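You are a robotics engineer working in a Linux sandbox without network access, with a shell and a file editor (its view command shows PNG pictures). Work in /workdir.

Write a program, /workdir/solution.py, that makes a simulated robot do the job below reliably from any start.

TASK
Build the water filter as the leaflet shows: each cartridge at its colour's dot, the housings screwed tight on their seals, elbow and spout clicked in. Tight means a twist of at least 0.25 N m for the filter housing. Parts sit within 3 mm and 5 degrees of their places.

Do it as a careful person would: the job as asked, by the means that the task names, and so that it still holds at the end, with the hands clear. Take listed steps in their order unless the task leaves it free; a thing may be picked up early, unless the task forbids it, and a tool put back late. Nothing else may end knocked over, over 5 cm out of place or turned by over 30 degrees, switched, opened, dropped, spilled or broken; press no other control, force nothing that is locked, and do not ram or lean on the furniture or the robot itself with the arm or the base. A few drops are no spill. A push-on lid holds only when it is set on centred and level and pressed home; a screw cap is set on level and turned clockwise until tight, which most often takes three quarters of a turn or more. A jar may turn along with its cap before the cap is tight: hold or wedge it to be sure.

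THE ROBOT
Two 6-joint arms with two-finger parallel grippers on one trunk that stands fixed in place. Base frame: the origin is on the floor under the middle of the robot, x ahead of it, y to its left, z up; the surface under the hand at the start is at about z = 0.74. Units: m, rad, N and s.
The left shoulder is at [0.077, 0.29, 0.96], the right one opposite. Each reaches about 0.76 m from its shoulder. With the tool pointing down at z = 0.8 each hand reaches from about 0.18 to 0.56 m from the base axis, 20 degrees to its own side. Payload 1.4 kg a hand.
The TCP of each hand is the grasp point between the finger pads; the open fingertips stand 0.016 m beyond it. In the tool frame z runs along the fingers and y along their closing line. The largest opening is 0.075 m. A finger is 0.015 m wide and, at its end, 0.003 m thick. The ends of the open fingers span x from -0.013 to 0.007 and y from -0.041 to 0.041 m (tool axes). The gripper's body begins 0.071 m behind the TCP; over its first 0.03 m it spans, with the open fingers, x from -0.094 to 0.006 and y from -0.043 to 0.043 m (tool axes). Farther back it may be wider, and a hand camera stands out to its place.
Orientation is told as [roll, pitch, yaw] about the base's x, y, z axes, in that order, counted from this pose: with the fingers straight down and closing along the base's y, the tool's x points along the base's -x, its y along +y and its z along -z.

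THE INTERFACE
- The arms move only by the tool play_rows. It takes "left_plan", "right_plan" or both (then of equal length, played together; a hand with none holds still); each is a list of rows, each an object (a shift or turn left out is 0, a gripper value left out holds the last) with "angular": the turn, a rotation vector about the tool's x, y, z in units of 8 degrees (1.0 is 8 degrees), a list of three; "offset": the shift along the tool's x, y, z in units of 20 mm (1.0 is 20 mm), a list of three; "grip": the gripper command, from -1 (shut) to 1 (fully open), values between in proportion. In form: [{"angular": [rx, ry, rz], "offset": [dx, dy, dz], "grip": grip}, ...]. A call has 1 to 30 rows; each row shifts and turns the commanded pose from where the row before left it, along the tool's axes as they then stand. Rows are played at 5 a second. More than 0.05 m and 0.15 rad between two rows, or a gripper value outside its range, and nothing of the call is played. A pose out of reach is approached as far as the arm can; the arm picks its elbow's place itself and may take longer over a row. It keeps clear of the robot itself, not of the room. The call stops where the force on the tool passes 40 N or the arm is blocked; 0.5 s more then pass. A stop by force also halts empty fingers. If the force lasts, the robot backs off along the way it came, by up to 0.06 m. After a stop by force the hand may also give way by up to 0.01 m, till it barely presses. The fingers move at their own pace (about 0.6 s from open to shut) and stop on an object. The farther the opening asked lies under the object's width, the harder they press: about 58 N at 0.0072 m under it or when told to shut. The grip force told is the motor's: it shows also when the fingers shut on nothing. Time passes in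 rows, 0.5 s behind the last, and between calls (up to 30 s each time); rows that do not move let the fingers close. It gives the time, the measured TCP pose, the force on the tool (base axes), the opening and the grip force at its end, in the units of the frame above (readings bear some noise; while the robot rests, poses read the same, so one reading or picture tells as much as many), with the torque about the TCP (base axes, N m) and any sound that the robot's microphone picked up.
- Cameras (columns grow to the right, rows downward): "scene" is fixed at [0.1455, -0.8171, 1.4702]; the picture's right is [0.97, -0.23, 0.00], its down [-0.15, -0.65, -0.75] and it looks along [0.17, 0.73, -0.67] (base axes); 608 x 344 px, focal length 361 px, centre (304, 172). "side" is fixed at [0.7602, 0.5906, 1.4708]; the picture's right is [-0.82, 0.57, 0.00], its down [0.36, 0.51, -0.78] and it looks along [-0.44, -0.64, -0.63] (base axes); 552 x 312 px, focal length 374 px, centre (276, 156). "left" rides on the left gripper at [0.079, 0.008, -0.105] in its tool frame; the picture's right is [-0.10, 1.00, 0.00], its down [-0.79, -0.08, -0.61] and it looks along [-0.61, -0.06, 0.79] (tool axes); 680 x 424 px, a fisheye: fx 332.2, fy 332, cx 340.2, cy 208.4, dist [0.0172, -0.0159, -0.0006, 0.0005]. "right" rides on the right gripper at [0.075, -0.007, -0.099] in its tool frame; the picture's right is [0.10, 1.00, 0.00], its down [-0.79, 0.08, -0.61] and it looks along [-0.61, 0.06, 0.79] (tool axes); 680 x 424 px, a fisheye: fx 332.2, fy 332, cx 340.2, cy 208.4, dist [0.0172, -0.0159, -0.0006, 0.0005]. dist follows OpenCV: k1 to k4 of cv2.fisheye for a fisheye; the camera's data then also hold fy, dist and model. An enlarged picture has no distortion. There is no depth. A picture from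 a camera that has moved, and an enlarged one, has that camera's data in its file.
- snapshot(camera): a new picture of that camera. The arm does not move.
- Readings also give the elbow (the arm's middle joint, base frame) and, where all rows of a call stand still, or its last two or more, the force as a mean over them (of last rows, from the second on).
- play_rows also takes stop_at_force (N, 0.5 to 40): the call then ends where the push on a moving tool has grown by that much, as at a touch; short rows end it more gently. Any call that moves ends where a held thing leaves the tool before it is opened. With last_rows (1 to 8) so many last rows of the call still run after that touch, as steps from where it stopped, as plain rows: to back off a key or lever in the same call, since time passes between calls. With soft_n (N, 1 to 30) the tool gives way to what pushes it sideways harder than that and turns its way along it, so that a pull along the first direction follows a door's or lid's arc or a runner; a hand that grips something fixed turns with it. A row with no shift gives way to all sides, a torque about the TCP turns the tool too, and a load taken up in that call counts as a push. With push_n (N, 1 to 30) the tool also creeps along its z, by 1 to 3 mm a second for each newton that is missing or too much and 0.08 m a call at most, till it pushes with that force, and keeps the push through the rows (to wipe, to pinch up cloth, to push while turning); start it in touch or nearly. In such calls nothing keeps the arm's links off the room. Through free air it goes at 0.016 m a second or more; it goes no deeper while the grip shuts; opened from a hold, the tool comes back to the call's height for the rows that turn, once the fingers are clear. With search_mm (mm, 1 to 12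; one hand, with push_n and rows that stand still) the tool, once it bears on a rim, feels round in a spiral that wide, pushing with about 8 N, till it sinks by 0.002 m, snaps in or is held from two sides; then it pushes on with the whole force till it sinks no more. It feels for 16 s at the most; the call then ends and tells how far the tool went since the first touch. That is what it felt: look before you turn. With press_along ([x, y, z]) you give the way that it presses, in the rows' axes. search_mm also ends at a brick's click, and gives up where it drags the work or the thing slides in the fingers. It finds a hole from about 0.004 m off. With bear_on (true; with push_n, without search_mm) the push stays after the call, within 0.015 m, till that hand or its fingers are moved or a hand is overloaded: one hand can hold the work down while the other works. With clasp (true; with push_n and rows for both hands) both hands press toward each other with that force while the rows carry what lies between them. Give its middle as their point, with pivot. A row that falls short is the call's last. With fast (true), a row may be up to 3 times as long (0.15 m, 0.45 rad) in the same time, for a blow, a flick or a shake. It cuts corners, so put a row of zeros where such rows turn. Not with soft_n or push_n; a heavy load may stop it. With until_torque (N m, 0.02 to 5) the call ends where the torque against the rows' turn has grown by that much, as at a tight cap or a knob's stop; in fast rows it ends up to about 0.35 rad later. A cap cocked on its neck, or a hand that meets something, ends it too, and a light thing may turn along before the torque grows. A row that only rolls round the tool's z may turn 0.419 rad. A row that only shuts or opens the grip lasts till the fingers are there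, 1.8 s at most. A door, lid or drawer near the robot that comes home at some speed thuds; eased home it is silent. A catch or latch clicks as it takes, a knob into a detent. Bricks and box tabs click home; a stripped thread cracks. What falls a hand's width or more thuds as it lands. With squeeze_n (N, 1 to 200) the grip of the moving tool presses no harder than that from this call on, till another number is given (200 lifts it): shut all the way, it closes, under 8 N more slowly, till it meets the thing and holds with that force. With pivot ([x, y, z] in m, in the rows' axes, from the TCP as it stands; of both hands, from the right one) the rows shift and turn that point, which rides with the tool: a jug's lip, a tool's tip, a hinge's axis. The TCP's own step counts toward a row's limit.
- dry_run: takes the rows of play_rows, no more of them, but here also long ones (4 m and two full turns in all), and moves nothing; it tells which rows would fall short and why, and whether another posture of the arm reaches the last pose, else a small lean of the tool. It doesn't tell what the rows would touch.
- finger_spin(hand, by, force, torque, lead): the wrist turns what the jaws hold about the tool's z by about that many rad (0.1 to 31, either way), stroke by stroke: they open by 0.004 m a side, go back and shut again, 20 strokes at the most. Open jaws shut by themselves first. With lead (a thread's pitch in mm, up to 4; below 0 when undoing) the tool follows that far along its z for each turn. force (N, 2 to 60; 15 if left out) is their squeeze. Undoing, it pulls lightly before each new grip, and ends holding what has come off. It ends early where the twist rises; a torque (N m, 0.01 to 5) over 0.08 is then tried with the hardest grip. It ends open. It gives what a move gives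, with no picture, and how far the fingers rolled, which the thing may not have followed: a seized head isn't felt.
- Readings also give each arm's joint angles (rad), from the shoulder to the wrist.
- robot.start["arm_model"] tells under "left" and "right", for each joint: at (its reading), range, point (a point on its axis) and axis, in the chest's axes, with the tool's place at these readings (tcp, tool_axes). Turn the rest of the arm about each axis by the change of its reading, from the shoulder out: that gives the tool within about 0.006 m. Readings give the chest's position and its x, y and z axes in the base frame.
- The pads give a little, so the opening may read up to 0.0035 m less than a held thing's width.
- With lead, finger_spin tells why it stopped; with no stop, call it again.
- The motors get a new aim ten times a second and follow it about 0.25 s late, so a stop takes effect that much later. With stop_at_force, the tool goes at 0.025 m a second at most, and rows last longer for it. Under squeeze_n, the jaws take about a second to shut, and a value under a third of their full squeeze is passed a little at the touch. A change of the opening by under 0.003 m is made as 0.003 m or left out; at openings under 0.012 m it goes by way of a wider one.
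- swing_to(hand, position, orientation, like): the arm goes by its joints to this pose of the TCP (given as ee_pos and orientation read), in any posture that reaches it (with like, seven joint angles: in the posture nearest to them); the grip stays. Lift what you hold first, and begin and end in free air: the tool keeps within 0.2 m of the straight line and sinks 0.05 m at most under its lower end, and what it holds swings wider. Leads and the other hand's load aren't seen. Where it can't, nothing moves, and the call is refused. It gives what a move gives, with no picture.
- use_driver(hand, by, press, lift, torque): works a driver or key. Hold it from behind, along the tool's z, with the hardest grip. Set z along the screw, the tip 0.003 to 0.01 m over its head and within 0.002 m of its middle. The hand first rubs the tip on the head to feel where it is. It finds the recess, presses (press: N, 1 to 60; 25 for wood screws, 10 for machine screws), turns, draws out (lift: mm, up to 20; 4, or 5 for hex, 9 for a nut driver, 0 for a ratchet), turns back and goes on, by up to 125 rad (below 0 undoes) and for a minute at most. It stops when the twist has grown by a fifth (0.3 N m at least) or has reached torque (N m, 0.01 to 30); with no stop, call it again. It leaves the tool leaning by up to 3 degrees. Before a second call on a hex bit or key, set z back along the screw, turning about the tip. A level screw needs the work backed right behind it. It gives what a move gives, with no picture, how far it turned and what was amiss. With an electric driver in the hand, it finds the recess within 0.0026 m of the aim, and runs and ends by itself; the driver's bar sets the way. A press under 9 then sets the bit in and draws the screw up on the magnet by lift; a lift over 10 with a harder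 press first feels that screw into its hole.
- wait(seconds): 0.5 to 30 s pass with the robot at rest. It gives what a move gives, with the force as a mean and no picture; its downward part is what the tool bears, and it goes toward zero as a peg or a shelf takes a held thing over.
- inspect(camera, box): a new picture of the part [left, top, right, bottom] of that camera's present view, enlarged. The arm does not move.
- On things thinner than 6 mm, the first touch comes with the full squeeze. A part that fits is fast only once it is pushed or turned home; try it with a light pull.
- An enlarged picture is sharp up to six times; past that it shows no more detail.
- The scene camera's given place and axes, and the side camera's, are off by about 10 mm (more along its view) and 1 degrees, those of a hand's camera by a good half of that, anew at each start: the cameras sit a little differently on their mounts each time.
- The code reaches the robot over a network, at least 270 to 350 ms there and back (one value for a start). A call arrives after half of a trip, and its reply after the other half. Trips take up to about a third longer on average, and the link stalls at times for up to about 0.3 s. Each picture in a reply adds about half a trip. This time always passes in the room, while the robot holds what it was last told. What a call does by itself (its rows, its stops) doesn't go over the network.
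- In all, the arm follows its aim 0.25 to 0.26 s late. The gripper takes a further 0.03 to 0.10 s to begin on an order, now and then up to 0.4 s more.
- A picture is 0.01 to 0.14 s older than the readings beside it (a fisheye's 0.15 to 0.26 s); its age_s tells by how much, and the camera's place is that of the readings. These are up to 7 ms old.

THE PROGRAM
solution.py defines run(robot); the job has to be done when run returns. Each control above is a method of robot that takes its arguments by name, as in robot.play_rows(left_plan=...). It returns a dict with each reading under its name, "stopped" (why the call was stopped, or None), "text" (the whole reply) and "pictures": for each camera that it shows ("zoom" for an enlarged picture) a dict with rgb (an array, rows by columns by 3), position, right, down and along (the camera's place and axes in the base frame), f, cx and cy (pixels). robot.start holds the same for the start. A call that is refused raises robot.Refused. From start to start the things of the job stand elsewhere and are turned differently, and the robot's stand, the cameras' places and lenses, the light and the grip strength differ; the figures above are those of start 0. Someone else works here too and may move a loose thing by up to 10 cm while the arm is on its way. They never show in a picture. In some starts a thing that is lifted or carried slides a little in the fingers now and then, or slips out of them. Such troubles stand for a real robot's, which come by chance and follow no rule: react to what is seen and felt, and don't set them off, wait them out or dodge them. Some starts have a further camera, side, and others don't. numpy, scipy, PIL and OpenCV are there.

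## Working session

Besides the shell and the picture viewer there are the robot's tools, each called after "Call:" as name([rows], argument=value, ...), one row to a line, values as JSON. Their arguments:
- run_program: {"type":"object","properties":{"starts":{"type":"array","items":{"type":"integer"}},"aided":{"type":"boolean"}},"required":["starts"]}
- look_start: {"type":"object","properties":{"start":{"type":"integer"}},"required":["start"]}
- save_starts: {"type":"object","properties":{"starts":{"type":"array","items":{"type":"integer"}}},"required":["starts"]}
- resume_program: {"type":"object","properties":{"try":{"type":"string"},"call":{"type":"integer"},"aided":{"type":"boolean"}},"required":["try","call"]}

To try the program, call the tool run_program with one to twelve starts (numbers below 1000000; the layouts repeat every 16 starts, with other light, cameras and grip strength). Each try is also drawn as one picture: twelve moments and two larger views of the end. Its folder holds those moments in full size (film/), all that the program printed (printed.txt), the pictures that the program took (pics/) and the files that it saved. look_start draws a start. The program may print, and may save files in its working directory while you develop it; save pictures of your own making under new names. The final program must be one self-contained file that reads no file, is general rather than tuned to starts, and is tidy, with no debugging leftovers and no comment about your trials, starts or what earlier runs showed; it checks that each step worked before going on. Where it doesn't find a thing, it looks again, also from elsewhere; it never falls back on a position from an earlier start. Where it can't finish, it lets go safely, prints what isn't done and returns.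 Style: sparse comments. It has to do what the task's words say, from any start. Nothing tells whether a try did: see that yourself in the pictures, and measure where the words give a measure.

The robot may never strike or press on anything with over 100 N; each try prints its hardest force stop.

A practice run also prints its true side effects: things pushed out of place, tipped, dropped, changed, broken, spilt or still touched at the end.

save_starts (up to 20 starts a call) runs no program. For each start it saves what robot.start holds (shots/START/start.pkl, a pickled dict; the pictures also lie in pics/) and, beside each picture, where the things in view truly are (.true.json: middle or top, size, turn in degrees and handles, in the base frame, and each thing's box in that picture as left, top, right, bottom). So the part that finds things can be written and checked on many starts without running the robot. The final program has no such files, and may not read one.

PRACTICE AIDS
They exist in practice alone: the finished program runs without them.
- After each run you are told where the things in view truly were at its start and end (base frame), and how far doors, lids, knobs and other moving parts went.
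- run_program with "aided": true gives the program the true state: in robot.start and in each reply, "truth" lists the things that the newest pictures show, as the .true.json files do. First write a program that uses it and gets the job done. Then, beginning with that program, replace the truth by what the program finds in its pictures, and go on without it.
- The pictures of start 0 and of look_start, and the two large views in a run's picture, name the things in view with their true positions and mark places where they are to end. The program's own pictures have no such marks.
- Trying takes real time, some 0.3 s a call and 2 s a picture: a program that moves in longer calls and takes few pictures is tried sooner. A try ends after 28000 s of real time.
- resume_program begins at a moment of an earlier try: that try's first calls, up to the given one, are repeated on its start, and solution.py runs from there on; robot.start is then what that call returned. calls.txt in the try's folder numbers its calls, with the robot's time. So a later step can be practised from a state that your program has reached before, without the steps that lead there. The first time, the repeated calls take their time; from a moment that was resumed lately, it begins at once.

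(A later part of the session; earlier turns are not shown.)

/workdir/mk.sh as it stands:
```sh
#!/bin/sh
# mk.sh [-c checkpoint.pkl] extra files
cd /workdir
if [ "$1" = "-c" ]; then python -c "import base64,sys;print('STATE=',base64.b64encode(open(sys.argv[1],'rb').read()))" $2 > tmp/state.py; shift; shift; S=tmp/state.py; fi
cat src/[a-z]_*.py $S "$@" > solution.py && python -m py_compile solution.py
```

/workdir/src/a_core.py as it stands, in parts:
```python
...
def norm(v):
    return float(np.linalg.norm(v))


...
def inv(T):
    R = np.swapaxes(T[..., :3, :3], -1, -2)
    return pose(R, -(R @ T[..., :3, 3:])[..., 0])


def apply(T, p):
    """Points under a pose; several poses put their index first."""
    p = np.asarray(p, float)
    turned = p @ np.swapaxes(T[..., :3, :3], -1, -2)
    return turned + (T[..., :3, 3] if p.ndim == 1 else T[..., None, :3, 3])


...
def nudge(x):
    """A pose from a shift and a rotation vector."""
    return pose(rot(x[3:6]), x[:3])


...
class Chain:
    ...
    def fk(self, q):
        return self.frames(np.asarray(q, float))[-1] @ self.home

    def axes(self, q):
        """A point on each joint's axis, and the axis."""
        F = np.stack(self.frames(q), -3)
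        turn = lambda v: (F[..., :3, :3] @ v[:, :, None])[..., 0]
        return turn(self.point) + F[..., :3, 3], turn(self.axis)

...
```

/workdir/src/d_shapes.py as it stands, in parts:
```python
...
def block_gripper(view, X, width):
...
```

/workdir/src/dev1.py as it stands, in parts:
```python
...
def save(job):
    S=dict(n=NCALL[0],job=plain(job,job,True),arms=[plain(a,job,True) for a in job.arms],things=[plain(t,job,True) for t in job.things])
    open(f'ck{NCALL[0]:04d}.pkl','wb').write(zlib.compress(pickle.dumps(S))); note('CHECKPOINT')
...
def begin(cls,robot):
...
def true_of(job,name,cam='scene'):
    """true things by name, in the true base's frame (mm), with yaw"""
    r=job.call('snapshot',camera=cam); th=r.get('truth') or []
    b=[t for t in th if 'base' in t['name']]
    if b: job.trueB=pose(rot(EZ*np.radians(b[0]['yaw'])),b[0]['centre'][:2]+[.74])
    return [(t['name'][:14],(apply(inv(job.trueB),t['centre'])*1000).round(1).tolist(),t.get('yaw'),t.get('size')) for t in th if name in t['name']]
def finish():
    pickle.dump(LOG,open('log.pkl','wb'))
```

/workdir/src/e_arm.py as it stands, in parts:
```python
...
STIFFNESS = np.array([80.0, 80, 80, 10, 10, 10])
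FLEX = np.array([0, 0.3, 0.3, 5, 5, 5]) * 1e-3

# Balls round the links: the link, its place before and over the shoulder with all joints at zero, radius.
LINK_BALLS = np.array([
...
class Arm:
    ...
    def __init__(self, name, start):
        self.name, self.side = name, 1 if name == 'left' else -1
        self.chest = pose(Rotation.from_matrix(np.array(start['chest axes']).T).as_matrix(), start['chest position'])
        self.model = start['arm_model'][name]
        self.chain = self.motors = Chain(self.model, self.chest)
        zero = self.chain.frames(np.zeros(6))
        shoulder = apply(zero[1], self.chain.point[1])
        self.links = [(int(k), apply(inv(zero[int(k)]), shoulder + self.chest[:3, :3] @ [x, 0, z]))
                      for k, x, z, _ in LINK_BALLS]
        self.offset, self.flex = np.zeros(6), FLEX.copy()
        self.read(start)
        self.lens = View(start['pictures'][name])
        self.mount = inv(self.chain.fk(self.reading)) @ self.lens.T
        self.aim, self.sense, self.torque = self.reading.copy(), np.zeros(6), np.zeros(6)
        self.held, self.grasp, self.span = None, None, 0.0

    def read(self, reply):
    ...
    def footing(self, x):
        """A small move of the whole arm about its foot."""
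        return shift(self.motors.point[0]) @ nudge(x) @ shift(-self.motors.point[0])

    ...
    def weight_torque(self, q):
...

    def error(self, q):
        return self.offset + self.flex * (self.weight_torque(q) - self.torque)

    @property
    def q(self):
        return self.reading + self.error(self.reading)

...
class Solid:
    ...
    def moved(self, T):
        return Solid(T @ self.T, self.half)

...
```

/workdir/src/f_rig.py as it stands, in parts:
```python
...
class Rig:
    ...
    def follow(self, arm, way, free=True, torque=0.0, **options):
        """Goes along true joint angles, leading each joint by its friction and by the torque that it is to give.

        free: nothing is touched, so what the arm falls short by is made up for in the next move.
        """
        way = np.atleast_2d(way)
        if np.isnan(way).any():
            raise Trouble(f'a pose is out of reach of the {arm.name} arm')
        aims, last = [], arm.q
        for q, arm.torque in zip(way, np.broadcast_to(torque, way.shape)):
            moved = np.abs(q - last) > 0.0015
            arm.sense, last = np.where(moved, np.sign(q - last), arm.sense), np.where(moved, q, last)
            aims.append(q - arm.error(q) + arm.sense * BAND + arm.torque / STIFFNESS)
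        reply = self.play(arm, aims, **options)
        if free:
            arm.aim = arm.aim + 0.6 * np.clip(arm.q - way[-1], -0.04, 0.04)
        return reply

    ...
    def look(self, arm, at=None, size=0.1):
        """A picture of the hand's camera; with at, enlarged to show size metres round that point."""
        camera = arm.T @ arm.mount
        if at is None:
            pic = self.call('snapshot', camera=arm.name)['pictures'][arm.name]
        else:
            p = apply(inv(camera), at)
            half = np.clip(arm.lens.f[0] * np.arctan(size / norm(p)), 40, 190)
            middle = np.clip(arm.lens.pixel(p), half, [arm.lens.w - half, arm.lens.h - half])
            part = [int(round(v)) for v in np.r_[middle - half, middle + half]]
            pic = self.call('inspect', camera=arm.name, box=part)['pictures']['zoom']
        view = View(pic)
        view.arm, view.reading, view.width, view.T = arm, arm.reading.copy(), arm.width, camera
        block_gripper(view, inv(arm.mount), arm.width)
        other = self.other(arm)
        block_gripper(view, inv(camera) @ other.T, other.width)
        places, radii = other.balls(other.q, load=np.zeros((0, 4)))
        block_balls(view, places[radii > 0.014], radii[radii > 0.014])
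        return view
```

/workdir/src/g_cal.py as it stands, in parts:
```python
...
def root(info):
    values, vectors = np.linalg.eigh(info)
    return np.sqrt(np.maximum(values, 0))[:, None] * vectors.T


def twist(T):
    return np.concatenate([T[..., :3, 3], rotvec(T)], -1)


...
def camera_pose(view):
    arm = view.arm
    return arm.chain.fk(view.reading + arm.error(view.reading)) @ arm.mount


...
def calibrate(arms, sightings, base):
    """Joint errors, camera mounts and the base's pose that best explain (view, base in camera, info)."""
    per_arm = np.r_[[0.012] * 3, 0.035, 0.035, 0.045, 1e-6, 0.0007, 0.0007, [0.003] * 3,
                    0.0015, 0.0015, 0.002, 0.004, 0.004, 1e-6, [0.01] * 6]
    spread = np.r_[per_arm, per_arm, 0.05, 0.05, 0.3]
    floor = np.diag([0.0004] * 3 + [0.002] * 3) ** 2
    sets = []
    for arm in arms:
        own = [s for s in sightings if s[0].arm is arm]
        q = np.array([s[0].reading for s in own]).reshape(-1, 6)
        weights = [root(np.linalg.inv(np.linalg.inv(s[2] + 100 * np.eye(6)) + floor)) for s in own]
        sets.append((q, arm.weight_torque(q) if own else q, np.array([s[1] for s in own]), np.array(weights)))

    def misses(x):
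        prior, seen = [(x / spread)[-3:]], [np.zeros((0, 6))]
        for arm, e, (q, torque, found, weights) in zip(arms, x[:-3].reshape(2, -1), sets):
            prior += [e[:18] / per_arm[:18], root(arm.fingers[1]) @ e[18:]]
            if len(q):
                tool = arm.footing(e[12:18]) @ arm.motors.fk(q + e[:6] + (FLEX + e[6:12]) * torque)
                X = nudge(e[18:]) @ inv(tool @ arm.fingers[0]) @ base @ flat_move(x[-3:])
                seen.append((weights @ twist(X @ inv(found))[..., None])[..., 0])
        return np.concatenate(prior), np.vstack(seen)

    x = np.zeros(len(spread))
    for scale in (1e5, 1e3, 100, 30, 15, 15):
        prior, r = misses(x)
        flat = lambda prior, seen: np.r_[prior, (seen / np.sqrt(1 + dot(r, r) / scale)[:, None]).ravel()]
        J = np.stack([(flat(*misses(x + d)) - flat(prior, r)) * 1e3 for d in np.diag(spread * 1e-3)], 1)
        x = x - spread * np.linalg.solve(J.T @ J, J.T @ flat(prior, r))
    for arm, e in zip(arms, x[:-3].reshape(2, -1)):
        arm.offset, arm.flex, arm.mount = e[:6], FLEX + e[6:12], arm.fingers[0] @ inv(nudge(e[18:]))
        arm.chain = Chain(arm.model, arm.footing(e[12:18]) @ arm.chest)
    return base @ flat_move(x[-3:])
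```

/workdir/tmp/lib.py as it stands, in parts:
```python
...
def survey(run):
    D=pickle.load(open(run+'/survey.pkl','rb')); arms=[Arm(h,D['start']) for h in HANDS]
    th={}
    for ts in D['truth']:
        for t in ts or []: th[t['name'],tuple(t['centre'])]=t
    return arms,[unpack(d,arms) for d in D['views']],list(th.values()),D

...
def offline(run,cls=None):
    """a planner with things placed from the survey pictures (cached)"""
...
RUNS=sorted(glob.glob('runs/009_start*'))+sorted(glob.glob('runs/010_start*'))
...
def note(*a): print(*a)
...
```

```bash
cd /workdir && cat src/j_plan.py src/k_hands.py src/dev1.py exp2.py exp3.py exp4.py tmp/lib.py tmp/q1.py
```

```text
# ---------------------------------------------------------------- choosing holds

TURNS = spin(np.radians(np.arange(0, 360, 10)))
BACK = 0.04
NO_LOAD = np.zeros((0, 4))


def backed(tool, distance=BACK):
    return tool @ shift(-distance * EZ)


def raised(T, height):
    return shift(height * EZ) @ T


def opening(part, width):
    return np.minimum(width + part.play, OPEN)


class Planner(Watch):
    """Chooses how to take a part so that it can be put in its place, if need be by way of the other hand."""

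    def stances(self, arm, part, at, holds, rise, slack=0.0):
        """For each hold of a part at this pose: its least cost, and the part's pose (turned, if round) for it."""
        poses = at @ TURNS if part.round else at[None]
        tools = (poses[:, None] @ holds.poses).reshape(-1, 4, 4)
        width, cost = (np.tile(each, len(poses)) for each in (holds.width, holds.cost))
        steps = [tools, backed(tools), raised(tools, rise), backed(tools, BACK / 2), raised(tools, rise / 2)]
        q = np.array([arm.chain.ik(T) for T in steps])
        margin = arm.chain.margin(q).min(0)
        cost = np.where(margin > 0.05 - 12 * slack, cost + 0.6 * np.exp(-np.maximum(margin, 0) / 0.12), np.inf)
        other = self.other(arm)
        parked, solids = other.balls(self.parked(other), load=NO_LOAD), self.solids([part])
        for each in np.unique(width):
            for k, (own, span) in enumerate([(1, 1), (1, 1), (0, 0), (1, 1), (0, 0)]):
                some = np.flatnonzero((width == each) & np.isfinite(cost))
                space = Space(arm, solids + [solid.moved(at) for solid in part.solids] * own, parked,
                              opening(part, each) if span else each, NO_LOAD)
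                room = space.clearance(q[k, some])
                cost[some] += np.where(room > part.room - slack, 0.1 * np.exp(-np.maximum(room, 0) / 0.003), np.inf)
        cost = cost.reshape(len(poses), -1)
        return cost.min(0), poses[cost.argmin(0)]

    def meetings(self, giver, part, gives, takes, rounds=3):
        """Hand-overs found by trying: rows of (cost, giver's hold, giver's tool pose, taker's hold, its grasp)."""
        taker, rng, found = self.other(giver), self.rng, []
        solids = self.solids([part])
        tools = pose(Rotation.random(9000, random_state=rng).as_matrix(),
                     rng.uniform([0.28, -0.14, 0.9], [0.52, 0.14, 1.12], (9000, 3)))
        q = giver.chain.ik(tools)
        keep = giver.chain.margin(q) > 0.15
        tools, q = tools[keep], q[keep]
        keep = Space(giver, solids, None, OPEN, NO_LOAD).clearance(q) > 0.015
        tools, q = tools[keep], q[keep]
        chance = lambda holds: unit(np.exp(-(holds.cost - holds.cost.min()) / 0.6) ** 0.5) ** 2
        if not np.isfinite(gives.cost.min() + takes.cost.min()):
            return found
        for _ in range(rounds):
            n = 15000
            i, j, k = rng.choice(len(gives.cost), n, p=chance(gives)), rng.choice(len(takes.cost), n, p=chance(takes)), rng.integers(len(q), size=n)
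            grasps = (TURNS[rng.integers(len(TURNS), size=n)] if part.round else np.eye(4)) @ takes.poses[j]
            places = tools[k] @ inv(gives.poses[i])
            taken = places @ grasps
            steps = np.array([q[k], giver.chain.ik(backed(tools[k])), taker.chain.ik(taken), taker.chain.ik(backed(taken))])
            margin = np.minimum(giver.chain.margin(steps[:2]).min(0), taker.chain.margin(steps[2:]).min(0))
            cost = gives.cost[i] + takes.cost[j] + 0.6 * np.exp(-np.maximum(margin, 0) / 0.12)
            live = np.flatnonzero(margin > 0.08)[:1500]
            widths = opening(part, gives.width[i])[:, None], opening(part, takes.width[j])[:, None]
            for a, b in ((0, 2), (1, 2), (0, 3)):
                one, two = giver.balls(steps[a, live], widths[0][live], NO_LOAD), taker.balls(steps[b, live], widths[1][live], NO_LOAD)
                load = apply(places[live], part.balls[:, :3]), part.balls[:, 3]
                room = np.min([ball_gaps(*one, *two), ball_gaps(*load, *two) + 0.002, ball_gaps(*load, *one) + 0.002,
                               solid_gaps(*load, TRUNK + solids) - 0.02,
                               solid_gaps(two[0][:, 4:], two[1][4:], TRUNK + solids) - 0.01], 0)
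                cost[live] += 0.3 * np.exp(-np.maximum(room, 0) / 0.004)
                live = live[room > 0.003]
            found += [(cost[m], i[m], tools[k[m]], j[m], grasps[m]) for m in live]
        return sorted(found, key=lambda meeting: meeting[0])

    def by_way_of(self, giver, part, takes):
        """For each hold of the giver: the cost of handing over to one of these holds, and of what follows."""
        cost = np.full(len(part.holds.cost), np.inf)
        for total, i, *_ in self.meetings(giver, part, part.holds, part.holds.costing(takes), 6):
            cost[i] = min(cost[i], total + 1.0)
        return cost

    def best_pick(self, part, ends):
        """The hand, grasp and width with which to take a part; ends: the cost of each hold at its seat."""
        picks = {arm: self.stances(arm, part, part.T, part.holds, 0.03) for arm in self.arms}
        options = [(cost, arm, k) for arm in self.arms for k, cost in enumerate(picks[arm][0] + ends[arm])]
        for passes in (1, 2):
            if min(option[0] for option in options) < 0.8 + 1.2 * passes:
                break
            for arm in self.arms:
                if np.isfinite(picks[arm][0].min()):
                    onward = ends[self.other(arm)] if passes == 1 else self.by_way_of(self.other(arm), part, ends[arm])
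                    found = self.meetings(arm, part, part.holds.costing(picks[arm][0]), part.holds.costing(onward))
                    options += [(cost + 1.0, arm, k) for cost, k, *_ in found[:1]]
        cost, arm, k = min(options, key=lambda option: option[0])
        if not np.isfinite(cost):
            raise Trouble(f'no way was found to take the {part.name}')
        return arm, inv(part.T) @ picks[arm][1][k] @ part.holds.poses[k], part.holds.width[k]

    def best_meeting(self, giver, part, hold, ends):
        """The giver's tool pose, and the taker's grasp and width, for the next hand-over."""
        taker = self.other(giver)
        found = self.meetings(giver, part, hold, part.holds.costing(ends[taker]), 5)
        found = found or self.meetings(giver, part, hold, part.holds.costing(self.by_way_of(taker, part, ends[giver])), 5)
        if not found:
            raise Trouble(f'no way was found to pass the {part.name} to the other hand')
        _, _, tool, k, grasp = found[0]
        return tool, grasp, part.holds.width[k]


# ---------------------------------------------------------------- taking, passing and setting down

class Lost(Trouble):
    """A thing is not where it was taken to be."""


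def single(grasp, width):
    return Holds(np.r_[grasp.ravel(), width, 0])


class Hands(Planner):
    """Moves the parts."""

    def bring(self, part, seat):
        """Takes a part and passes it on till it is held so that it can go to its seat; gives the hand and the seat."""
        ends = {arm: self.stances(arm, part, seat, part.holds, part.rise)[0] for arm in self.arms}
        if not self.holder(part):
            self.pick(part, *self.best_pick(part, ends))
        for _ in range(4):
            arm = self.holder(part)
            hold = single(arm.grasp, arm.span)
            cost, turned_seat = self.stances(arm, part, seat, hold, part.rise, slack=0.002)
            if np.isfinite(cost[0]):
                return arm, turned_seat[0]
            self.hand_over(arm, part, *self.best_meeting(arm, part, hold, ends))
        raise Trouble(f'no good hold of the {part.name} was reached')

    def pick(self, part, arm, grasp, width):
        self.grip(arm, opening(part, width))
        self.go(arm, arm.chain.ik(backed(part.T @ grasp)))
        view = self.look(arm, apply(part.T, part.middle), part.reach + 0.02)
        share, T = locate(part, [view], part.T, 0.003)
        note('pick', part.name, arm.name, round(share, 2), (apply(T, part.middle) - apply(part.T, part.middle)) * 1e3)
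        if share < part.sure - 0.15:
            raise Lost(part)
        part.T = T
        self.seize(arm, part, grasp, width)
        self.line(arm, raised(arm.T, 0.03))
        self.check_hold(arm)

    def seize(self, arm, part, grasp, width):
        tool = part.T @ grasp
        way = tool[:3, 2]
        self.line(arm, backed(tool, 0.028))
        self.settle(arm, backed(tool, 0.028), way, 0.0015, tries=2)
        self.line(arm, tool, 0.007)
        self.settle(arm, tool, way, tries=3)
        off = twist(inv(tool) @ arm.T)
        self.grip(arm, 0, part.squeeze)
        note('seize', off * 1e3, arm.width, width)
        if not -0.005 < arm.width - width < 0.003:
            self.let_go(arm, opening(part, width))
            raise Lost(part)
        arm.held, arm.span, arm.grasp = part, width, grasp @ nudge(off * [1, 0, 1, 0, 1, 0])

    def check_hold(self, arm):
        part = arm.held
        if arm.width < 0.5 * arm.span:
            arm.held = None
            raise Lost(part)
        fit = self.gauge(arm, [self.look(arm, *self.held_view(arm))], against_base=False)
        note('held', round(fit.share, 2), fit.count, fit.x[:6] * 1e3)
        drawfit(fit, 'held')

    def held_view(self, arm):
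        part = arm.held
        return apply(arm.T @ inv(arm.grasp), part.middle), part.reach + 0.02

    def let_go(self, arm, width):
        tool = arm.T
        self.grip(arm, width)
        arm.held = None
        self.line(arm, backed(tool), 0.01)

    def hand_over(self, giver, part, tool, grasp, width):
        taker = self.other(giver)
        self.go(giver, giver.chain.ik(tool))
        self.check_hold(giver)
        self.grip(taker, opening(part, width))
        self.go(taker, taker.chain.ik(backed(part.T @ grasp)), make_way=False)
        view = self.look(taker, apply(part.T, part.middle), part.reach + 0.02)
        middle = shift(apply(part.T, part.middle))
        before, after = inv(view.T) @ middle, inv(middle) @ part.T
        fit = Fit([(view, part.outline, lambda x: before @ nudge(x) @ after)], [0.0015] * 3 + [0.015] * 3)
        fit.search(10).search(5).refine((3, 2, 2))
        note('meet', round(fit.share, 2), fit.count, fit.x * 1e3)
        drawfit(fit, 'meet')
        if fit.share > 0.4:
            part.T = middle @ nudge(fit.x) @ after
        self.seize(taker, part, grasp, width)
        self.let_go(giver, opening(part, giver.span))
        self.check_hold(taker)

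    def line_up(self, arm, seat, heights):
        """Brings the held part over its seat, and looks at both from two sides at each of these heights."""
        part, other = arm.held, self.other(arm)
        self.go(arm, arm.chain.ik(raised(seat @ arm.grasp, part.rise)))
        for height in heights:
            self.line(arm, raised(seat @ arm.grasp, height))
            at = raised(seat, height)[:3, 3]
            views = [self.look(arm, at, 0.07)]
            points = at + np.vstack([ball_ring(z, 0.012, 0, 4)[:, :3] for z in (0, 0.02)])
            worth, q = self.good_view(other, points, [part], [views[0].T[:3, 3] - at])
            if worth > 0.1:
                self.go(other, q, make_way=False)
                views.append(self.look(other, at, 0.07))
            fit = self.gauge(arm, views)
            note('gauge', round(worth, 2), round(fit.share, 2), fit.count, fit.x * 1e3)
            drawfit(fit, 'gauge')
            self.settle(arm, raised(seat @ arm.grasp, height), -EZ, 0.0007, inv(arm.grasp)[:3, 3])

    def bear(self, arm, tool, point, force, twisting=0.0, rows=2):
        """Goes to this pose of the tool, pushing a point of it down and turning it clockwise as hard as given."""
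        q = arm.chain.ik(blend(arm.T, tool, np.arange(1, rows + 1) / rows))
        J = arm.chain.jacobian(q[-1], apply(tool, point))
        torque = np.linspace(arm.torque, -J[2] * force - J[5] * twisting, rows + 1)[1:]
        return self.follow(arm, q, False, torque)

    def sink(self, arm, seat, most=4.0, step=0.004):
        """Lowers the held part onto its seat, pushing where it is held up; gives the height that is left."""
        end, force = inv(arm.grasp)[:3, 3], 0.0
        height = lambda: apply(arm.T, end)[2] - seat[2, 3]
        for _ in range(60):
            before = height()
            self.bear(arm, raised(seat @ arm.grasp, before - step), end, force)
            note('sink', force, (apply(arm.T, end) - seat[:3, 3]) * 1e3, arm.force)
            if before - height() > 0.001:
                force = 0.0
            elif force >= most:
                break
            else:
                force = min(force + 2, most)
        return height()
import pickle, time, base64, zlib, traceback
np.set_printoptions(precision=4, suppress=True, linewidth=200)
LOG=[]; NOTE=open('note.txt','w') if 'NOFILE' not in globals() else None; NCALL=[0]
def note(*a):
    print(f'[{NCALL[0]}]',*a,file=NOTE,flush=True)
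def packview(v):
    d={k:x for k,x in v.__dict__.items() if k not in ('soft','blocked','cache','arm')}
    d['arm']=v.arm.name; d['rgb']=cv2.imencode('.png',v.rgb)[1]
    return d
def drawfit(fit,name):
    out={}
    for view,place,rows,uv,n in fit.outlines():
        im=out.setdefault(id(view),view.rgb[:,:,::-1].copy())
        if len(rows):
            d,g=best_edges(*edge_peaks(view,uv,n,rows,2*view.zoom**.5),0,2*view.zoom**.5)
            for p,dd,gg in zip(uv,d,g):
                cv2.circle(im,tuple(int(round(a*4)) for a in p),5,(0,255,0) if abs(dd)<1.2 and gg>0.25 else (0,0,255),-1,cv2.LINE_AA,2)
    ims=list(out.values()); h=max(i.shape[0] for i in ims)
    cv2.imwrite(f'f{NCALL[0]:03d}_{name}.jpg',np.hstack([cv2.copyMakeBorder(i,0,h-i.shape[0],0,0,0) for i in ims]))
class Spy:
    def __init__(s,robot): s.r=robot; s.start=robot.start; s.Refused=robot.Refused; s.job=None; s.truth=None
    def __getattr__(s,name):
        def f(**k):
            NCALL[0]+=1
            r=getattr(s.r,name)(**k)
            if r.get('truth'): s.truth=r['truth']
            LOG.append(dict(n=NCALL[0],name=name,k={a:(len(b) if a.endswith('plan') else b) for a,b in k.items()},r={a:b for a,b in r.items() if a not in('pictures',)}))
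            if r.get('stopped'): note('STOPPED',r['stopped'])
            if r.get('sound') or r.get('sounds'): note('SOUND',r.get('sound') or r.get('sounds'))
            return r
        return f
def plain(o,job,top=False):
    if not top:
        if any(o is a for a in job.arms): return ('@arm',o.name)
        if any(o is t for t in job.things): return ('@thing',[o is t for t in job.things].index(True))
    if isinstance(o,(list,tuple)): return ('@seq',type(o).__name__,[plain(x,job) for x in o])
    if isinstance(o,dict): return ('@dict',[(plain(k,job),plain(v,job)) for k,v in o.items()])
    if type(o).__name__ in globals() and hasattr(o,'__dict__'):
        d={k:v for k,v in o.__dict__.items() if k not in('robot','fit','cache','soft','blocked','rgb','views') and not callable(v)}
        return ('@obj',type(o).__name__,{k:plain(v,job) for k,v in d.items()})
    return o
def revive(o,job):
    if isinstance(o,tuple):
        if o[0]=='@arm': return job.arms[HANDS.index(o[1])]
        if o[0]=='@thing': return job.things[o[1]]
        if o[0]=='@seq': return (list if o[1]=='list' else tuple)(revive(x,job) for x in o[2])
        if o[0]=='@dict': return {revive(k,job):revive(v,job) for k,v in o[1]}
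        if o[0]=='@obj':
            x=globals()[o[1]].__new__(globals()[o[1]]); x.__dict__.update({k:revive(v,job) for k,v in o[2].items()})
            if o[1]=='View': x.blocked=np.full((x.h,x.w),9.,np.float32)
            return x
    return o
def save(job):
    S=dict(n=NCALL[0],job=plain(job,job,True),arms=[plain(a,job,True) for a in job.arms],things=[plain(t,job,True) for t in job.things])
    open(f'ck{NCALL[0]:04d}.pkl','wb').write(zlib.compress(pickle.dumps(S))); note('CHECKPOINT')
def load(cls,robot,data):
    S=pickle.loads(zlib.decompress(data)); job=cls.__new__(cls); NCALL[0]=S['n']
    job.arms=[Arm.__new__(Arm) for _ in HANDS]; job.things=[globals()[t[1]].__new__(globals()[t[1]]) for t in S['things']]
    for x,o in zip(job.arms+job.things,S['arms']+S['things']): x.__dict__.update({k:revive(v,job) for k,v in o[2].items()})
    job.__dict__.update({k:revive(v,job) for k,v in S['job'][2].items() if k not in('arms','things')}); job.robot=robot
    return job
def begin(cls,robot):
    robot=Spy(robot)
    job=load(cls,robot,base64.b64decode(STATE)) if 'STATE' in globals() else cls(robot)
    play=job.play
    def played(arm,aims,*a,**k):
        try: return play(arm,aims,*a,**k)
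        finally: LOG[-1].update(arm=arm.name,aim=np.array(aims)[-1],reading=arm.reading.copy(),T=arm.T,J=arm.motors.jacobian(arm.reading,arm.motors.fk(arm.reading)[:3,3]))
    job.play=played
    return job
def true_of(job,name,cam='scene'):
    """true things by name, in the true base's frame (mm), with yaw"""
    r=job.call('snapshot',camera=cam); th=r.get('truth') or []
    b=[t for t in th if 'base' in t['name']]
    if b: job.trueB=pose(rot(EZ*np.radians(b[0]['yaw'])),b[0]['centre'][:2]+[.74])
    return [(t['name'][:14],(apply(inv(job.trueB),t['centre'])*1000).round(1).tolist(),t.get('yaw'),t.get('size')) for t in th if name in t['name']]
def finish():
    pickle.dump(LOG,open('log.pkl','wb'))
def run(robot):
    c=begin(Hands,robot); t=time.process_time()
    learn=c.learn
    def l(views,S,base):
        r=learn(views,S,base); note('sight',len(S),np.round([sight_base(v,r,.2)[1].share for v in S],2)); note([(twist(inv(X)@inv(camera_pose(v))@r)*1e3).round(1).tolist() for v,X,_ in S.values()][-6:]); return r
    c.learn=l
    try:
        c.survey(); save(c)
        note('cpu',time.process_time()-t,c.dots)
        tr=true_of(c,'')
        for t in c.things:
            m=(apply(inv(c.base.T)@t.T,t.middle)*1000); note(t.name,min(((m-x[1])[:2].round(1) for x in tr),key=norm))
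    except Exception: note(traceback.format_exc()); print('EXC')
    finish()
def run(robot):
    c=begin(Hands,robot); arm=c.left
    try:
        c.grip(arm,.004); at=apply(c.base.T,SEATS[1]+EZ*.04)
        for yaw,pitch,p in ((-.5,0,at+[-0.01,.02,.04]),(-.3,.6,at+[0.02,0,.05])):
            T=tool_down(p,yaw,pitch); q=arm.chain.ik(T); c.go(arm,q); E=[];S=[]
            for k in range(14):
                s=c.rng.choice([-1,1],6) if k%2==0 else -s
                c.follow(arm,q-s*BAND*np.array([[2],[2],[1],[0],[0]])+0*q)
                v=c.look(arm,at,.09); X=inv(v.T)@c.base.T
                f=Fit([(v,base_outline,lambda x:nudge(x)@X)],[.003]*3+[.01]*3).search(6).search(3).refine((3,2,2))
                Tt=c.base.T@inv(nudge(f.x)@X)@inv(arm.mount)
                E.append(arm.chain.ik(Tt)-arm.q); S.append(s); note(s,(E[-1]*1e3).round(1),((Tt-arm.T)[:3,3]*1e3).round(1),round(f.share,2))
            A=np.c_[np.ones(14),S]; co=np.linalg.lstsq(A,np.array(E),rcond=None)[0]; note('\n',(co*1e3).round(1),'\nres',((A@co-E).std(0)*1e3).round(1),arm.weight_torque(q))
    except Exception: note(traceback.format_exc()); print('EXC')
    finish()
def run(robot):
    c=begin(Hands,robot)
    try:
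        for k,tilt in ((0,0),(1,.1),(2,.17)):
            part=c.seals[k]; seat=c.base.T@shift(SEATS[k]+EZ*.0505)
            arm,seat=c.bring(part,seat); note(arm.grasp)
            side=unit(arm.grasp[:3,3]*[1,1,0])*.0265
            seat=seat@shift(side)@spin(tilt,np.cross(unit(side),EZ))@shift(-side); note('far z',apply(seat,-side)[2]-seat[2,3])
            c.line_up(arm,seat,[0.016]); c.settle(arm,raised(seat@arm.grasp,.004),-EZ,.0007)
            c.line(arm,raised(seat@arm.grasp,-.002),.003,free=False); note((apply(inv(c.base.T)@arm.T@inv(arm.grasp),EZ*.002)*1e3),true_of(c,'seal')[k:k+1])
            at=seat[:3,3]; ims=[c.look(a,at,.05).rgb[:,:,::-1] for a in c.arms]
            c.let_go(arm,opening(part,arm.span)); part.T=c.base.T@shift(SEATS[k]+EZ*.03); note([x[1] for x in true_of(c,'seal')])
            ims+=[c.look(a,at,.05).rgb[:,:,::-1] for a in c.arms]
            cv2.imwrite(f's{k}.jpg',cv2.resize(np.hstack(ims),None,fx=.55,fy=.55,interpolation=cv2.INTER_AREA))
        save(c)
    except Exception: note(traceback.format_exc()); print('EXC')
    finish()
import pickle,glob,json,time,sys
exec(''.join(open('/workdir/src/'+f).read() for f in sorted(__import__('os').listdir('/workdir/src')) if f[1]=='_'))
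np.set_printoptions(precision=4,suppress=True,linewidth=200)
def draw(fit,sc=1.0,ims=None):
    out=[]
    for k,(view,place,rows,uv,n) in enumerate(fit.outlines()):
        im=cv2.resize(view.rgb[:,:,::-1].copy(),None,fx=sc,fy=sc,interpolation=cv2.INTER_CUBIC) if ims is None else ims[k]
        if len(rows):
          d,g=best_edges(*edge_peaks(view,uv,n,rows,2*view.zoom**.5),0,2*view.zoom**.5)
          for p,dd,gg in zip(uv,d,g):
            cv2.circle(im,tuple(int(round(((a+.5)*sc-.5)*4)) for a in p),5,(0,255,0) if abs(dd)<1.2 and gg>0.25 else (0,0,255),-1,cv2.LINE_AA,2)
        out.append(im)
    return out
def mont(ims,cols=2,name='tmp/m.png',sc=1):
    h=max(i.shape[0] for i in ims); w=max(i.shape[1] for i in ims)
    ims=[cv2.copyMakeBorder(i,0,h-i.shape[0],0,w-i.shape[1],0) for i in ims]
    while len(ims)%cols: ims.append(ims[0]*0)
    m=np.vstack([np.hstack(ims[i:i+cols]) for i in range(0,len(ims),cols)])
    cv2.imwrite(name,cv2.resize(m,None,fx=sc,fy=sc,interpolation=cv2.INTER_AREA))
def toolT(d,h): return pose(Rotation.from_euler('xyz',d[h+'_orientation']).as_matrix()@DOWN,d[h+'_ee_pos'])

def oldviews(run,arms):
    out=[]
    for l in pickle.load(open(run+'/log.pkl','rb'))['log']:
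        if l['cam'] not in HANDS: continue
        a=arms[HANDS.index(l['cam'])]; a.read(l['read']); v=View(l['pic']); v.arm,v.reading,v.width,v.tag,v.truth=a,a.reading.copy(),a.width,l['tag'],l['truth']; out.append(v)
    return out
def unpack(d,arms):
    v=View.__new__(View); v.__dict__.update(d); v.rgb=cv2.imdecode(d['rgb'],1); v.arm=arms[HANDS.index(d['arm'])]
    v.soft=cv2.GaussianBlur(v.rgb.astype(np.float32),(0,0),.7); v.blocked=np.full((v.h,v.w),9.,np.float32); v.cache={}
    block_gripper(v,inv(v.arm.mount),v.width); return v
def survey(run):
    D=pickle.load(open(run+'/survey.pkl','rb')); arms=[Arm(h,D['start']) for h in HANDS]
    th={}
    for ts in D['truth']:
        for t in ts or []: th[t['name'],tuple(t['centre'])]=t
    return arms,[unpack(d,arms) for d in D['views']],list(th.values()),D

def calibrated(run):
    import os
    arms,V,th,D=survey(run); f=run+'/cal2.pkl'
    if not os.path.exists(f):
        for a in arms: fit_mount(a,[v for v in V if v.arm is a][:6])
        for v in V: v.T=camera_pose(v)
        c=Cell.__new__(Cell); c.arms=arms; S={}; B=c.learn(V,S,D['B']); B=c.learn(V,S,B)
        pickle.dump(([(a.offset,a.flex,a.mount,a.chain.__dict__,a.fingers) for a in arms],B),open(f,'wb'))
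    C,B=pickle.load(open(f,'rb'))
    for a,c in zip(arms,C):
        a.offset,a.flex,a.mount,_,a.fingers=c; a.chain=Chain.__new__(Chain); a.chain.__dict__.update(c[3])
    for v in V: v.T=camera_pose(v); v.blocked[:]=9; block_gripper(v,inv(v.arm.mount),v.width)
    b=[t for t in th if 'base' in t['name']][0]; G=B@inv(pose(rot(EZ*np.radians(b['yaw'])),b['centre'][:2]+[.74]))
    for t in th: t['p']=apply(G,t['centre']); t['a']=np.radians(t['yaw'])+np.arctan2(G[1,0],G[0,0])
    return arms,V,th,B

def offline(run,cls=None):
    """a planner with things placed from the survey pictures (cached)"""
    import os
    arms,V,th,B=calibrated(run); D=pickle.load(open(run+'/survey.pkl','rb'))
    class R: start=D['start']
    c=(cls or Planner)(R); c.left,c.right=c.arms=arms; c.base.T=B; f=run+'/things.pkl'
    for a in arms: a.reading=c.parked(a); a.width=OPEN
    if not os.path.exists(f):
        c.close_looks=lambda *a:V; c.scan=lambda *a:[]
        try: c.search(V)
        except Trouble as e: print(e)
        dots = apply(B, SEATS * [1, 0, 0] + [0, DOT_Y, PLATE[2]])
        print(run,colour_names([colour_at(V, d + ball_ring(0, 0.004, 0, 5)[:, :3]) for d in dots]),end=' ')
        sh=colour_names([colour_at(V, apply(k.T, ball_ring(0.085, 0.0135, 0, 8)[:, :3])) for k in c.cartridges])
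        for k,s in zip(c.cartridges,sh): k.name=s+' '+k.name
        for t in c.things[1:]:
            if t.T is not None:
                m=apply(t.T,t.middle if t is not c.leaflet else [.0965,0,0]); print(round(1000*min(norm((m-u['p'])[:2]) for u in th if t.name.split()[0] in u['name'])),end=' ')
        print(flush=True)
        pickle.dump([(t.name,t.T) for t in c.things],open(f,'wb'))
    for t,(n,T) in zip(c.things,pickle.load(open(f,'rb'))): t.name,t.T=n,T
    c.unseen=[]
    return c
RUNS=sorted(glob.glob('runs/009_start*'))+sorted(glob.glob('runs/010_start*'))
def zooms(f):
    D=pickle.load(open(f,'rb')); A=[type('A',(),dict(mount=D['mount'][h],name=h)) for h in HANDS]
    return [unpack(d,A) for d in D['views']],D
NOFILE=1
exec(open('/workdir/src/dev1.py').read())
def note(*a): print(*a)
def ck(f,cls=None): return load(cls or globals().get('Job',Hands),None,open(f,'rb').read())
exec(open('/workdir/tmp/lib.py').read())
def seat(c,p,k):
    B=c.base.T
    if isinstance(p,Seal): return B@shift(SEATS[k]+EZ*0.042)
    if isinstance(p,Cartridge): return B@shift(SEATS[k]+EZ*BOSS_TOP)
    if isinstance(p,Housing): return B@shift(SEATS[k]+EZ*0.032)
    if p is c.elbow: return B@shift(PORTS['elbow']+EZ*(PORT_TOP-STEM_LONG))@spin(np.pi)
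    return B@shift(PORTS['spout']+EZ*(PORT_TOP-STEM_LONG))
for r in RUNS[int(sys.argv[1]):int(sys.argv[2])]:
    c=offline(r); line=r[-2:]+' B %.2f %.2f %4d'%(*c.base.T[:2,3],np.degrees(np.arctan2(c.base.T[1,0],c.base.T[0,0])))
    t=time.time()
    for ps in (c.seals,c.cartridges,c.housings,[c.elbow],[c.spout]):
        line+=' |'
        for k,p in enumerate(ps):
            if p.T is None: line+=' ---'; continue
            S=seat(c,p,k)
            pk=[c.stances(a,p,p.T,p.holds,0.03)[0] for a in c.arms]
            pl=[c.stances(a,p,S,p.holds,p.rise)[0] for a in c.arms]
            d=min((a+b).min() for a,b in zip(pk,pl))
            f=lambda x:''.join(n if np.isfinite(v.min()) else '.' for n,v in zip('LR',x))
            line+=f' {f(pk)}>{f(pl)}'+('%.1f'%d if np.isfinite(d) else ' H ')
            p.T=S if not isinstance(p,Seal) else S@shift(-EZ*.014)
    print(line,round(time.time()-t),flush=True)
```

View /workdir/start0/pics/000_scene.png

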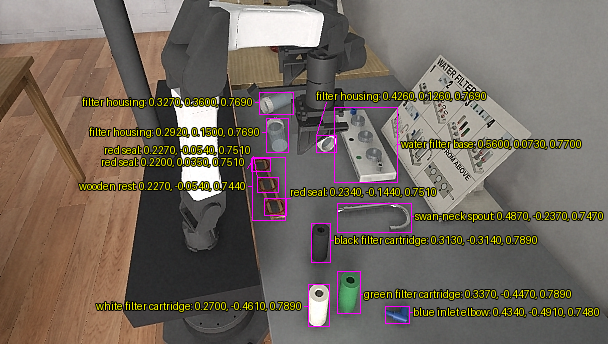

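```bash
cd /workdir && ls runs | tail -12; ls runs/017_start20; cat runs/017_start20/note.txt | tail -20; cat shots/0/pics/*scene.true.json | head -c 3000
```

```text
011_start20
012_start20
013_start20
014_start20
015_start20
016_start20
017_start16
017_start20
018_start20
019_start20
020_start20
021_start20
calls.txt
ck0040.pkl
film
film.png
log.pkl
note.txt
pics
printed.txt
solution.py
[40] sight 17 [0.86 0.86 0.82 0.85 0.79 0.76 0.69 0.77 0.8  0.91 0.87 0.77 0.88 0.91 0.8  0.79 0.74]
[40] [[-2.1, -5.3, 1.7, -0.6, 2.1, 2.2], [-1.7, 5.4, 0.3, 8.4, 0.9, 10.3], [1.1, 0.5, 1.6, 4.9, -4.8, 1.0], [-1.1, -0.4, 0.2, -0.7, 6.5, -2.8], [0.0, -0.0, -0.5, 2.7, 3.8, 0.5], [-0.3, 0.5, -0.6, 8.9, 2.4, 1.3]]
[40] sight 17 [0.86 0.85 0.82 0.84 0.79 0.76 0.69 0.77 0.8  0.91 0.87 0.77 0.89 0.91 0.8  0.79 0.74]
[40] [[-2.1, -5.3, 1.7, -0.6, 2.1, 2.2], [-1.7, 5.4, 0.3, 8.4, 0.9, 10.3], [1.1, 0.5, 1.6, 4.9, -4.8, 1.0], [-1.1, -0.4, 0.2, -0.7, 6.5, -2.8], [0.0, -0.0, -0.5, 2.7, 3.8, 0.5], [-0.3, 0.5, -0.6, 8.9, 2.4, 1.3]]
[40] CHECKPOINT
[40] cpu 29.206216978 ['white', 'black', 'green']
[41] base [0. 0.]
[41] leaflet [ -0.1 -94.4]
[41] white cartridge [ 1.5 -4.3]
[41] green cartridge [ 1.2 -3.5]
[41] black cartridge [ 0.3 -2.2]
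[41] seal [-0.2 -0.6]
[41] seal [ 0.  -0.8]
[41] seal [ 0.  -1.4]
[41] elbow [ 3.2 -5.9]
[41] housing [-1.2  0.2]
[41] housing [ 0.2 -0.7]
[41] housing [-0.4  0. ]
[41] spout [ 1.9 -4. ]
[41] wooden rest [ 0.1 -0.8]
{"time_s": 0.0, "things": [{"name": "water filter base", "centre": [0.56, 0.073, 0.77], "size": [0.35, 0.11, 0.06], "yaw": -94.0, "tilt": 0, "foot_top_z": [0.74, 0.8], "box": [334, 107, 397, 182]}, {"name": "red seal", "centre": [0.22, 0.035, 0.751], "size": [0.057, 0.057, 0.004], "yaw": -86.0, "tilt": 0, "foot_top_z": [0.749, 0.753], "box": [251, 158, 270, 171]}, {"name": "white filter cartridge", "centre": [0.27, -0.461, 0.789], "size": [0.037, 0.037, 0.098], "yaw": 1.0, "tilt": 0, "foot_top_z": [0.74, 0.838], "box": [308, 284, 329, 326]}, {"name": "red seal", "centre": [0.227, -0.054, 0.751], "size": [0.057, 0.057, 0.004], "yaw": -86.0, "tilt": 0, "foot_top_z": [0.749, 0.753], "box": [257, 177, 278, 192]}, {"name": "black filter cartridge", "centre": [0.313, -0.314, 0.789], "size": [0.037, 0.037, 0.098], "yaw": 12.0, "tilt": 0, "foot_top_z": [0.74, 0.838], "box": [311, 223, 330, 262]}, {"name": "red seal", "centre": [0.234, -0.144, 0.751], "size": [0.057, 0.057, 0.004], "yaw": -86.0, "tilt": 0, "foot_top_z": [0.749, 0.753], "box": [264, 198, 286, 215]}, {"name": "green filter cartridge", "centre": [0.337, -0.447, 0.789], "size": [0.037, 0.037, 0.098], "yaw": 48.0, "tilt": 0, "foot_top_z": [0.74, 0.838], "box": [337, 271, 360, 313]}, {"name": "filter housing", "centre": [0.292, 0.15, 0.769], "size": [0.058, 0.058, 0.117], "yaw": -91.0, "tilt": 91, "foot_top_z": [0.739, 0.798], "box": [266, 118, 288, 152]}, {"name": "filter housing", "centre": [0.327, 0.36, 0.769], "size": [0.058, 0.058, 0.117], "yaw": 28.0, "tilt": 91, "foot_top_z": [0.739, 0.798], "box": [259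, 92, 293, 114]}, {"name": "filter housing", "centre": [0.426, 0.126, 0.769], "size": [0.058, 0.058, 0.117], "yaw": 106.0, "tilt": 91, "foot_top_z": [0.739, 0.798], "box": [316, 135, 336, 152]}, {"name": "swan-neck spout", "centre": [0.487, -0.237, 0.747], "size": [0.099, 0.015, 0.189], "yaw": -93.0, "tilt": 91, "foot_top_z": [0.738, 0.757], "box": [337, 203, 411, 232]}, {"name": "blue inlet elbow", "centre": [0.434, -0.491, 0.748], "size": [0.032, 0.016, 0.046], "yaw": -124.0, "tilt": 90, "foot_top_z": [0.74, 0.756], "box": [385, 306, 409, 323]}, {"name": "wooden rest", "centre": [0.227, -0.054, 0.744], "size": [0.25, 0.038, 0.009], "yaw": -86.0, "tilt": 0, "foot_top_z": [0.74, 0.749], "box": [252, 157, 285, 220]}]}
```

```bash
cd /workdir && python - <<'E'
import re
def sub(f,a,b,n=1):
    s=open(f).read(); assert s.count(a)>=1,(f,a); open(f,'w').write(s.replace(a,b) if n==0 else s.replace(a,b,n))
sub('src/e_arm.py',"FLEX = np.array([0, 0.3, 0.3, 5, 5, 5]) * 1e-3\n","FLEX = np.array([0, 0.3, 0.3, 5, 5, 5]) * 1e-3\nBACKLASH = np.array([2.5, 1.5, 0.4, 0.4, 1.0, 0.5]) * 1e-3\n")
sub('src/e_arm.py',"self.offset, self.flex = np.zeros(6), FLEX.copy()","self.offset, self.flex, self.backlash = np.zeros(6), FLEX, BACKLASH")
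sub('src/e_arm.py',"""    def error(self, q):
        return self.offset + self.flex * (self.weight_torque(q) - self.torque)
""","""    def error(self, q, sense):
        \"\"\"sense: the way that each joint last moved.\"\"\"
        return self.offset + self.flex * (self.weight_torque(q) - self.torque) - self.backlash * sense
""")
sub('src/e_arm.py',"return self.reading + self.error(self.reading)","return self.reading + self.error(self.reading, self.sense)")
sub('src/f_rig.py',"q - arm.error(q) +","q - arm.error(q, arm.sense) +")
sub('src/f_rig.py',"view.arm, view.reading, view.width, view.T = arm, arm.reading.copy(), arm.width, camera","view.arm, view.reading, view.sense, view.width, view.T = arm, arm.reading, arm.sense, arm.width, camera")
sub('src/g_cal.py',"arm.error(view.reading))","arm.error(view.reading, view.sense))")
sub('src/g_cal.py',"0.004, 0.004, 1e-6, [0.01] * 6]","0.004, 0.004, 1e-6, [0.01] * 6, [0.0008] * 6]")
sub('src/g_cal.py',"""        sets.append((q, arm.weight_torque(q) if own else q, np.array([s[1] for s in own]), np.array(weights)))
""","""        sense, found = np.array([s[0].sense for s in own]), np.array([s[1] for s in own])
        sets.append((q, arm.weight_torque(q) if own else q, sense, found, np.array(weights)))
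""")
sub('src/g_cal.py',"(q, torque, found, weights) in","(q, torque, sense, found, weights) in")
sub('src/g_cal.py',"root(arm.fingers[1]) @ e[18:]]","root(arm.fingers[1]) @ e[18:24], e[24:] / per_arm[24:]]")
sub('src/g_cal.py',"""                tool = arm.footing(e[12:18]) @ arm.motors.fk(q + e[:6] + (FLEX + e[6:12]) * torque)
                X = nudge(e[18:]) @""","""                true = q + e[:6] + (FLEX + e[6:12]) * torque - (BACKLASH + e[24:]) * sense
                tool = arm.footing(e[12:18]) @ arm.motors.fk(true)
                X = nudge(e[18:24]) @""")
sub('src/g_cal.py',"""        arm.offset, arm.flex, arm.mount = e[:6], FLEX + e[6:12], arm.fingers[0] @ inv(nudge(e[18:]))
""","""        arm.offset, arm.flex, arm.backlash = e[:6], FLEX + e[6:12], np.maximum(BACKLASH + e[24:], 0)
        arm.mount = arm.fingers[0] @ inv(nudge(e[18:24]))
""")
sub('tmp/lib.py',"v.cache={}\n    block_gripper(v,inv(v.arm.mount),v.width); return v","v.cache={}; v.sense=getattr(v,'sense',np.zeros(6))\n    block_gripper(v,inv(v.arm.mount),v.width); return v")
E
cat > tmp/a1.py <<'E'
exec(open('/workdir/tmp/lib.py').read())
c=offline(RUNS[0]); a=c.left; print(a.chain.limits, a.chain.q0)
for e in np.arange(0.,3.3,.3):
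    q=np.array([0,1.5,e,0,0,0.]); p,_=a.chain.axes(q); print(round(e,1),norm((p[3]-p[1])[[0,2]]))
E
python tmp/a1.py; cat > exp2.py <<'E'
def run(robot):
    c=begin(Hands,robot); t=time.process_time()
    learn=c.learn; K={}
    def l(views,S,base):
        K['S']=S; return learn(views,S,base)
    c.learn=l
    try:
        c.survey(); save(c)
        R=np.array([twist(inv(X)@inv(camera_pose(v))@c.base.T)*1e3 for v,X,_ in K['S'].values()]); note(len(R),'res',np.median(abs(R),0).round(2),[a.backlash*1e3 for a in c.arms])
        note('cpu',time.process_time()-t,c.dots)
        tr=true_of(c,'')
        for t in c.things:
            m=(apply(inv(c.base.T)@t.T,t.middle)*1000); note(t.name,min(((m-x[1])[:2].round(1) for x in tr),key=norm))
    except Exception: note(traceback.format_exc()); print('EXC')
    finish()
E
sh mk.sh src/dev1.py exp2.py
```

```text
[[-2.5831  3.0194]
 [-1.5359  2.0595]
 [ 0.0349  3.0543]
 [-1.5359  1.5359]
 [ 0.0349  3.1067]
 [-2.0595  2.0595]] [0.7514 0.252  1.5787 1.2957 1.5612 0.7475]
0.0 0.5126007146982495
0.3 0.516075791248161
0.6 0.5079669037771184
0.9 0.4884564608896518
1.2 0.45798344436431637
1.5 0.41723379199571864
1.8 0.36712556055725953
2.1 0.30878970045215137
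2.4 0.24354859007926113
2.7 0.17290050331801401
3.0 0.09856559500071142
```

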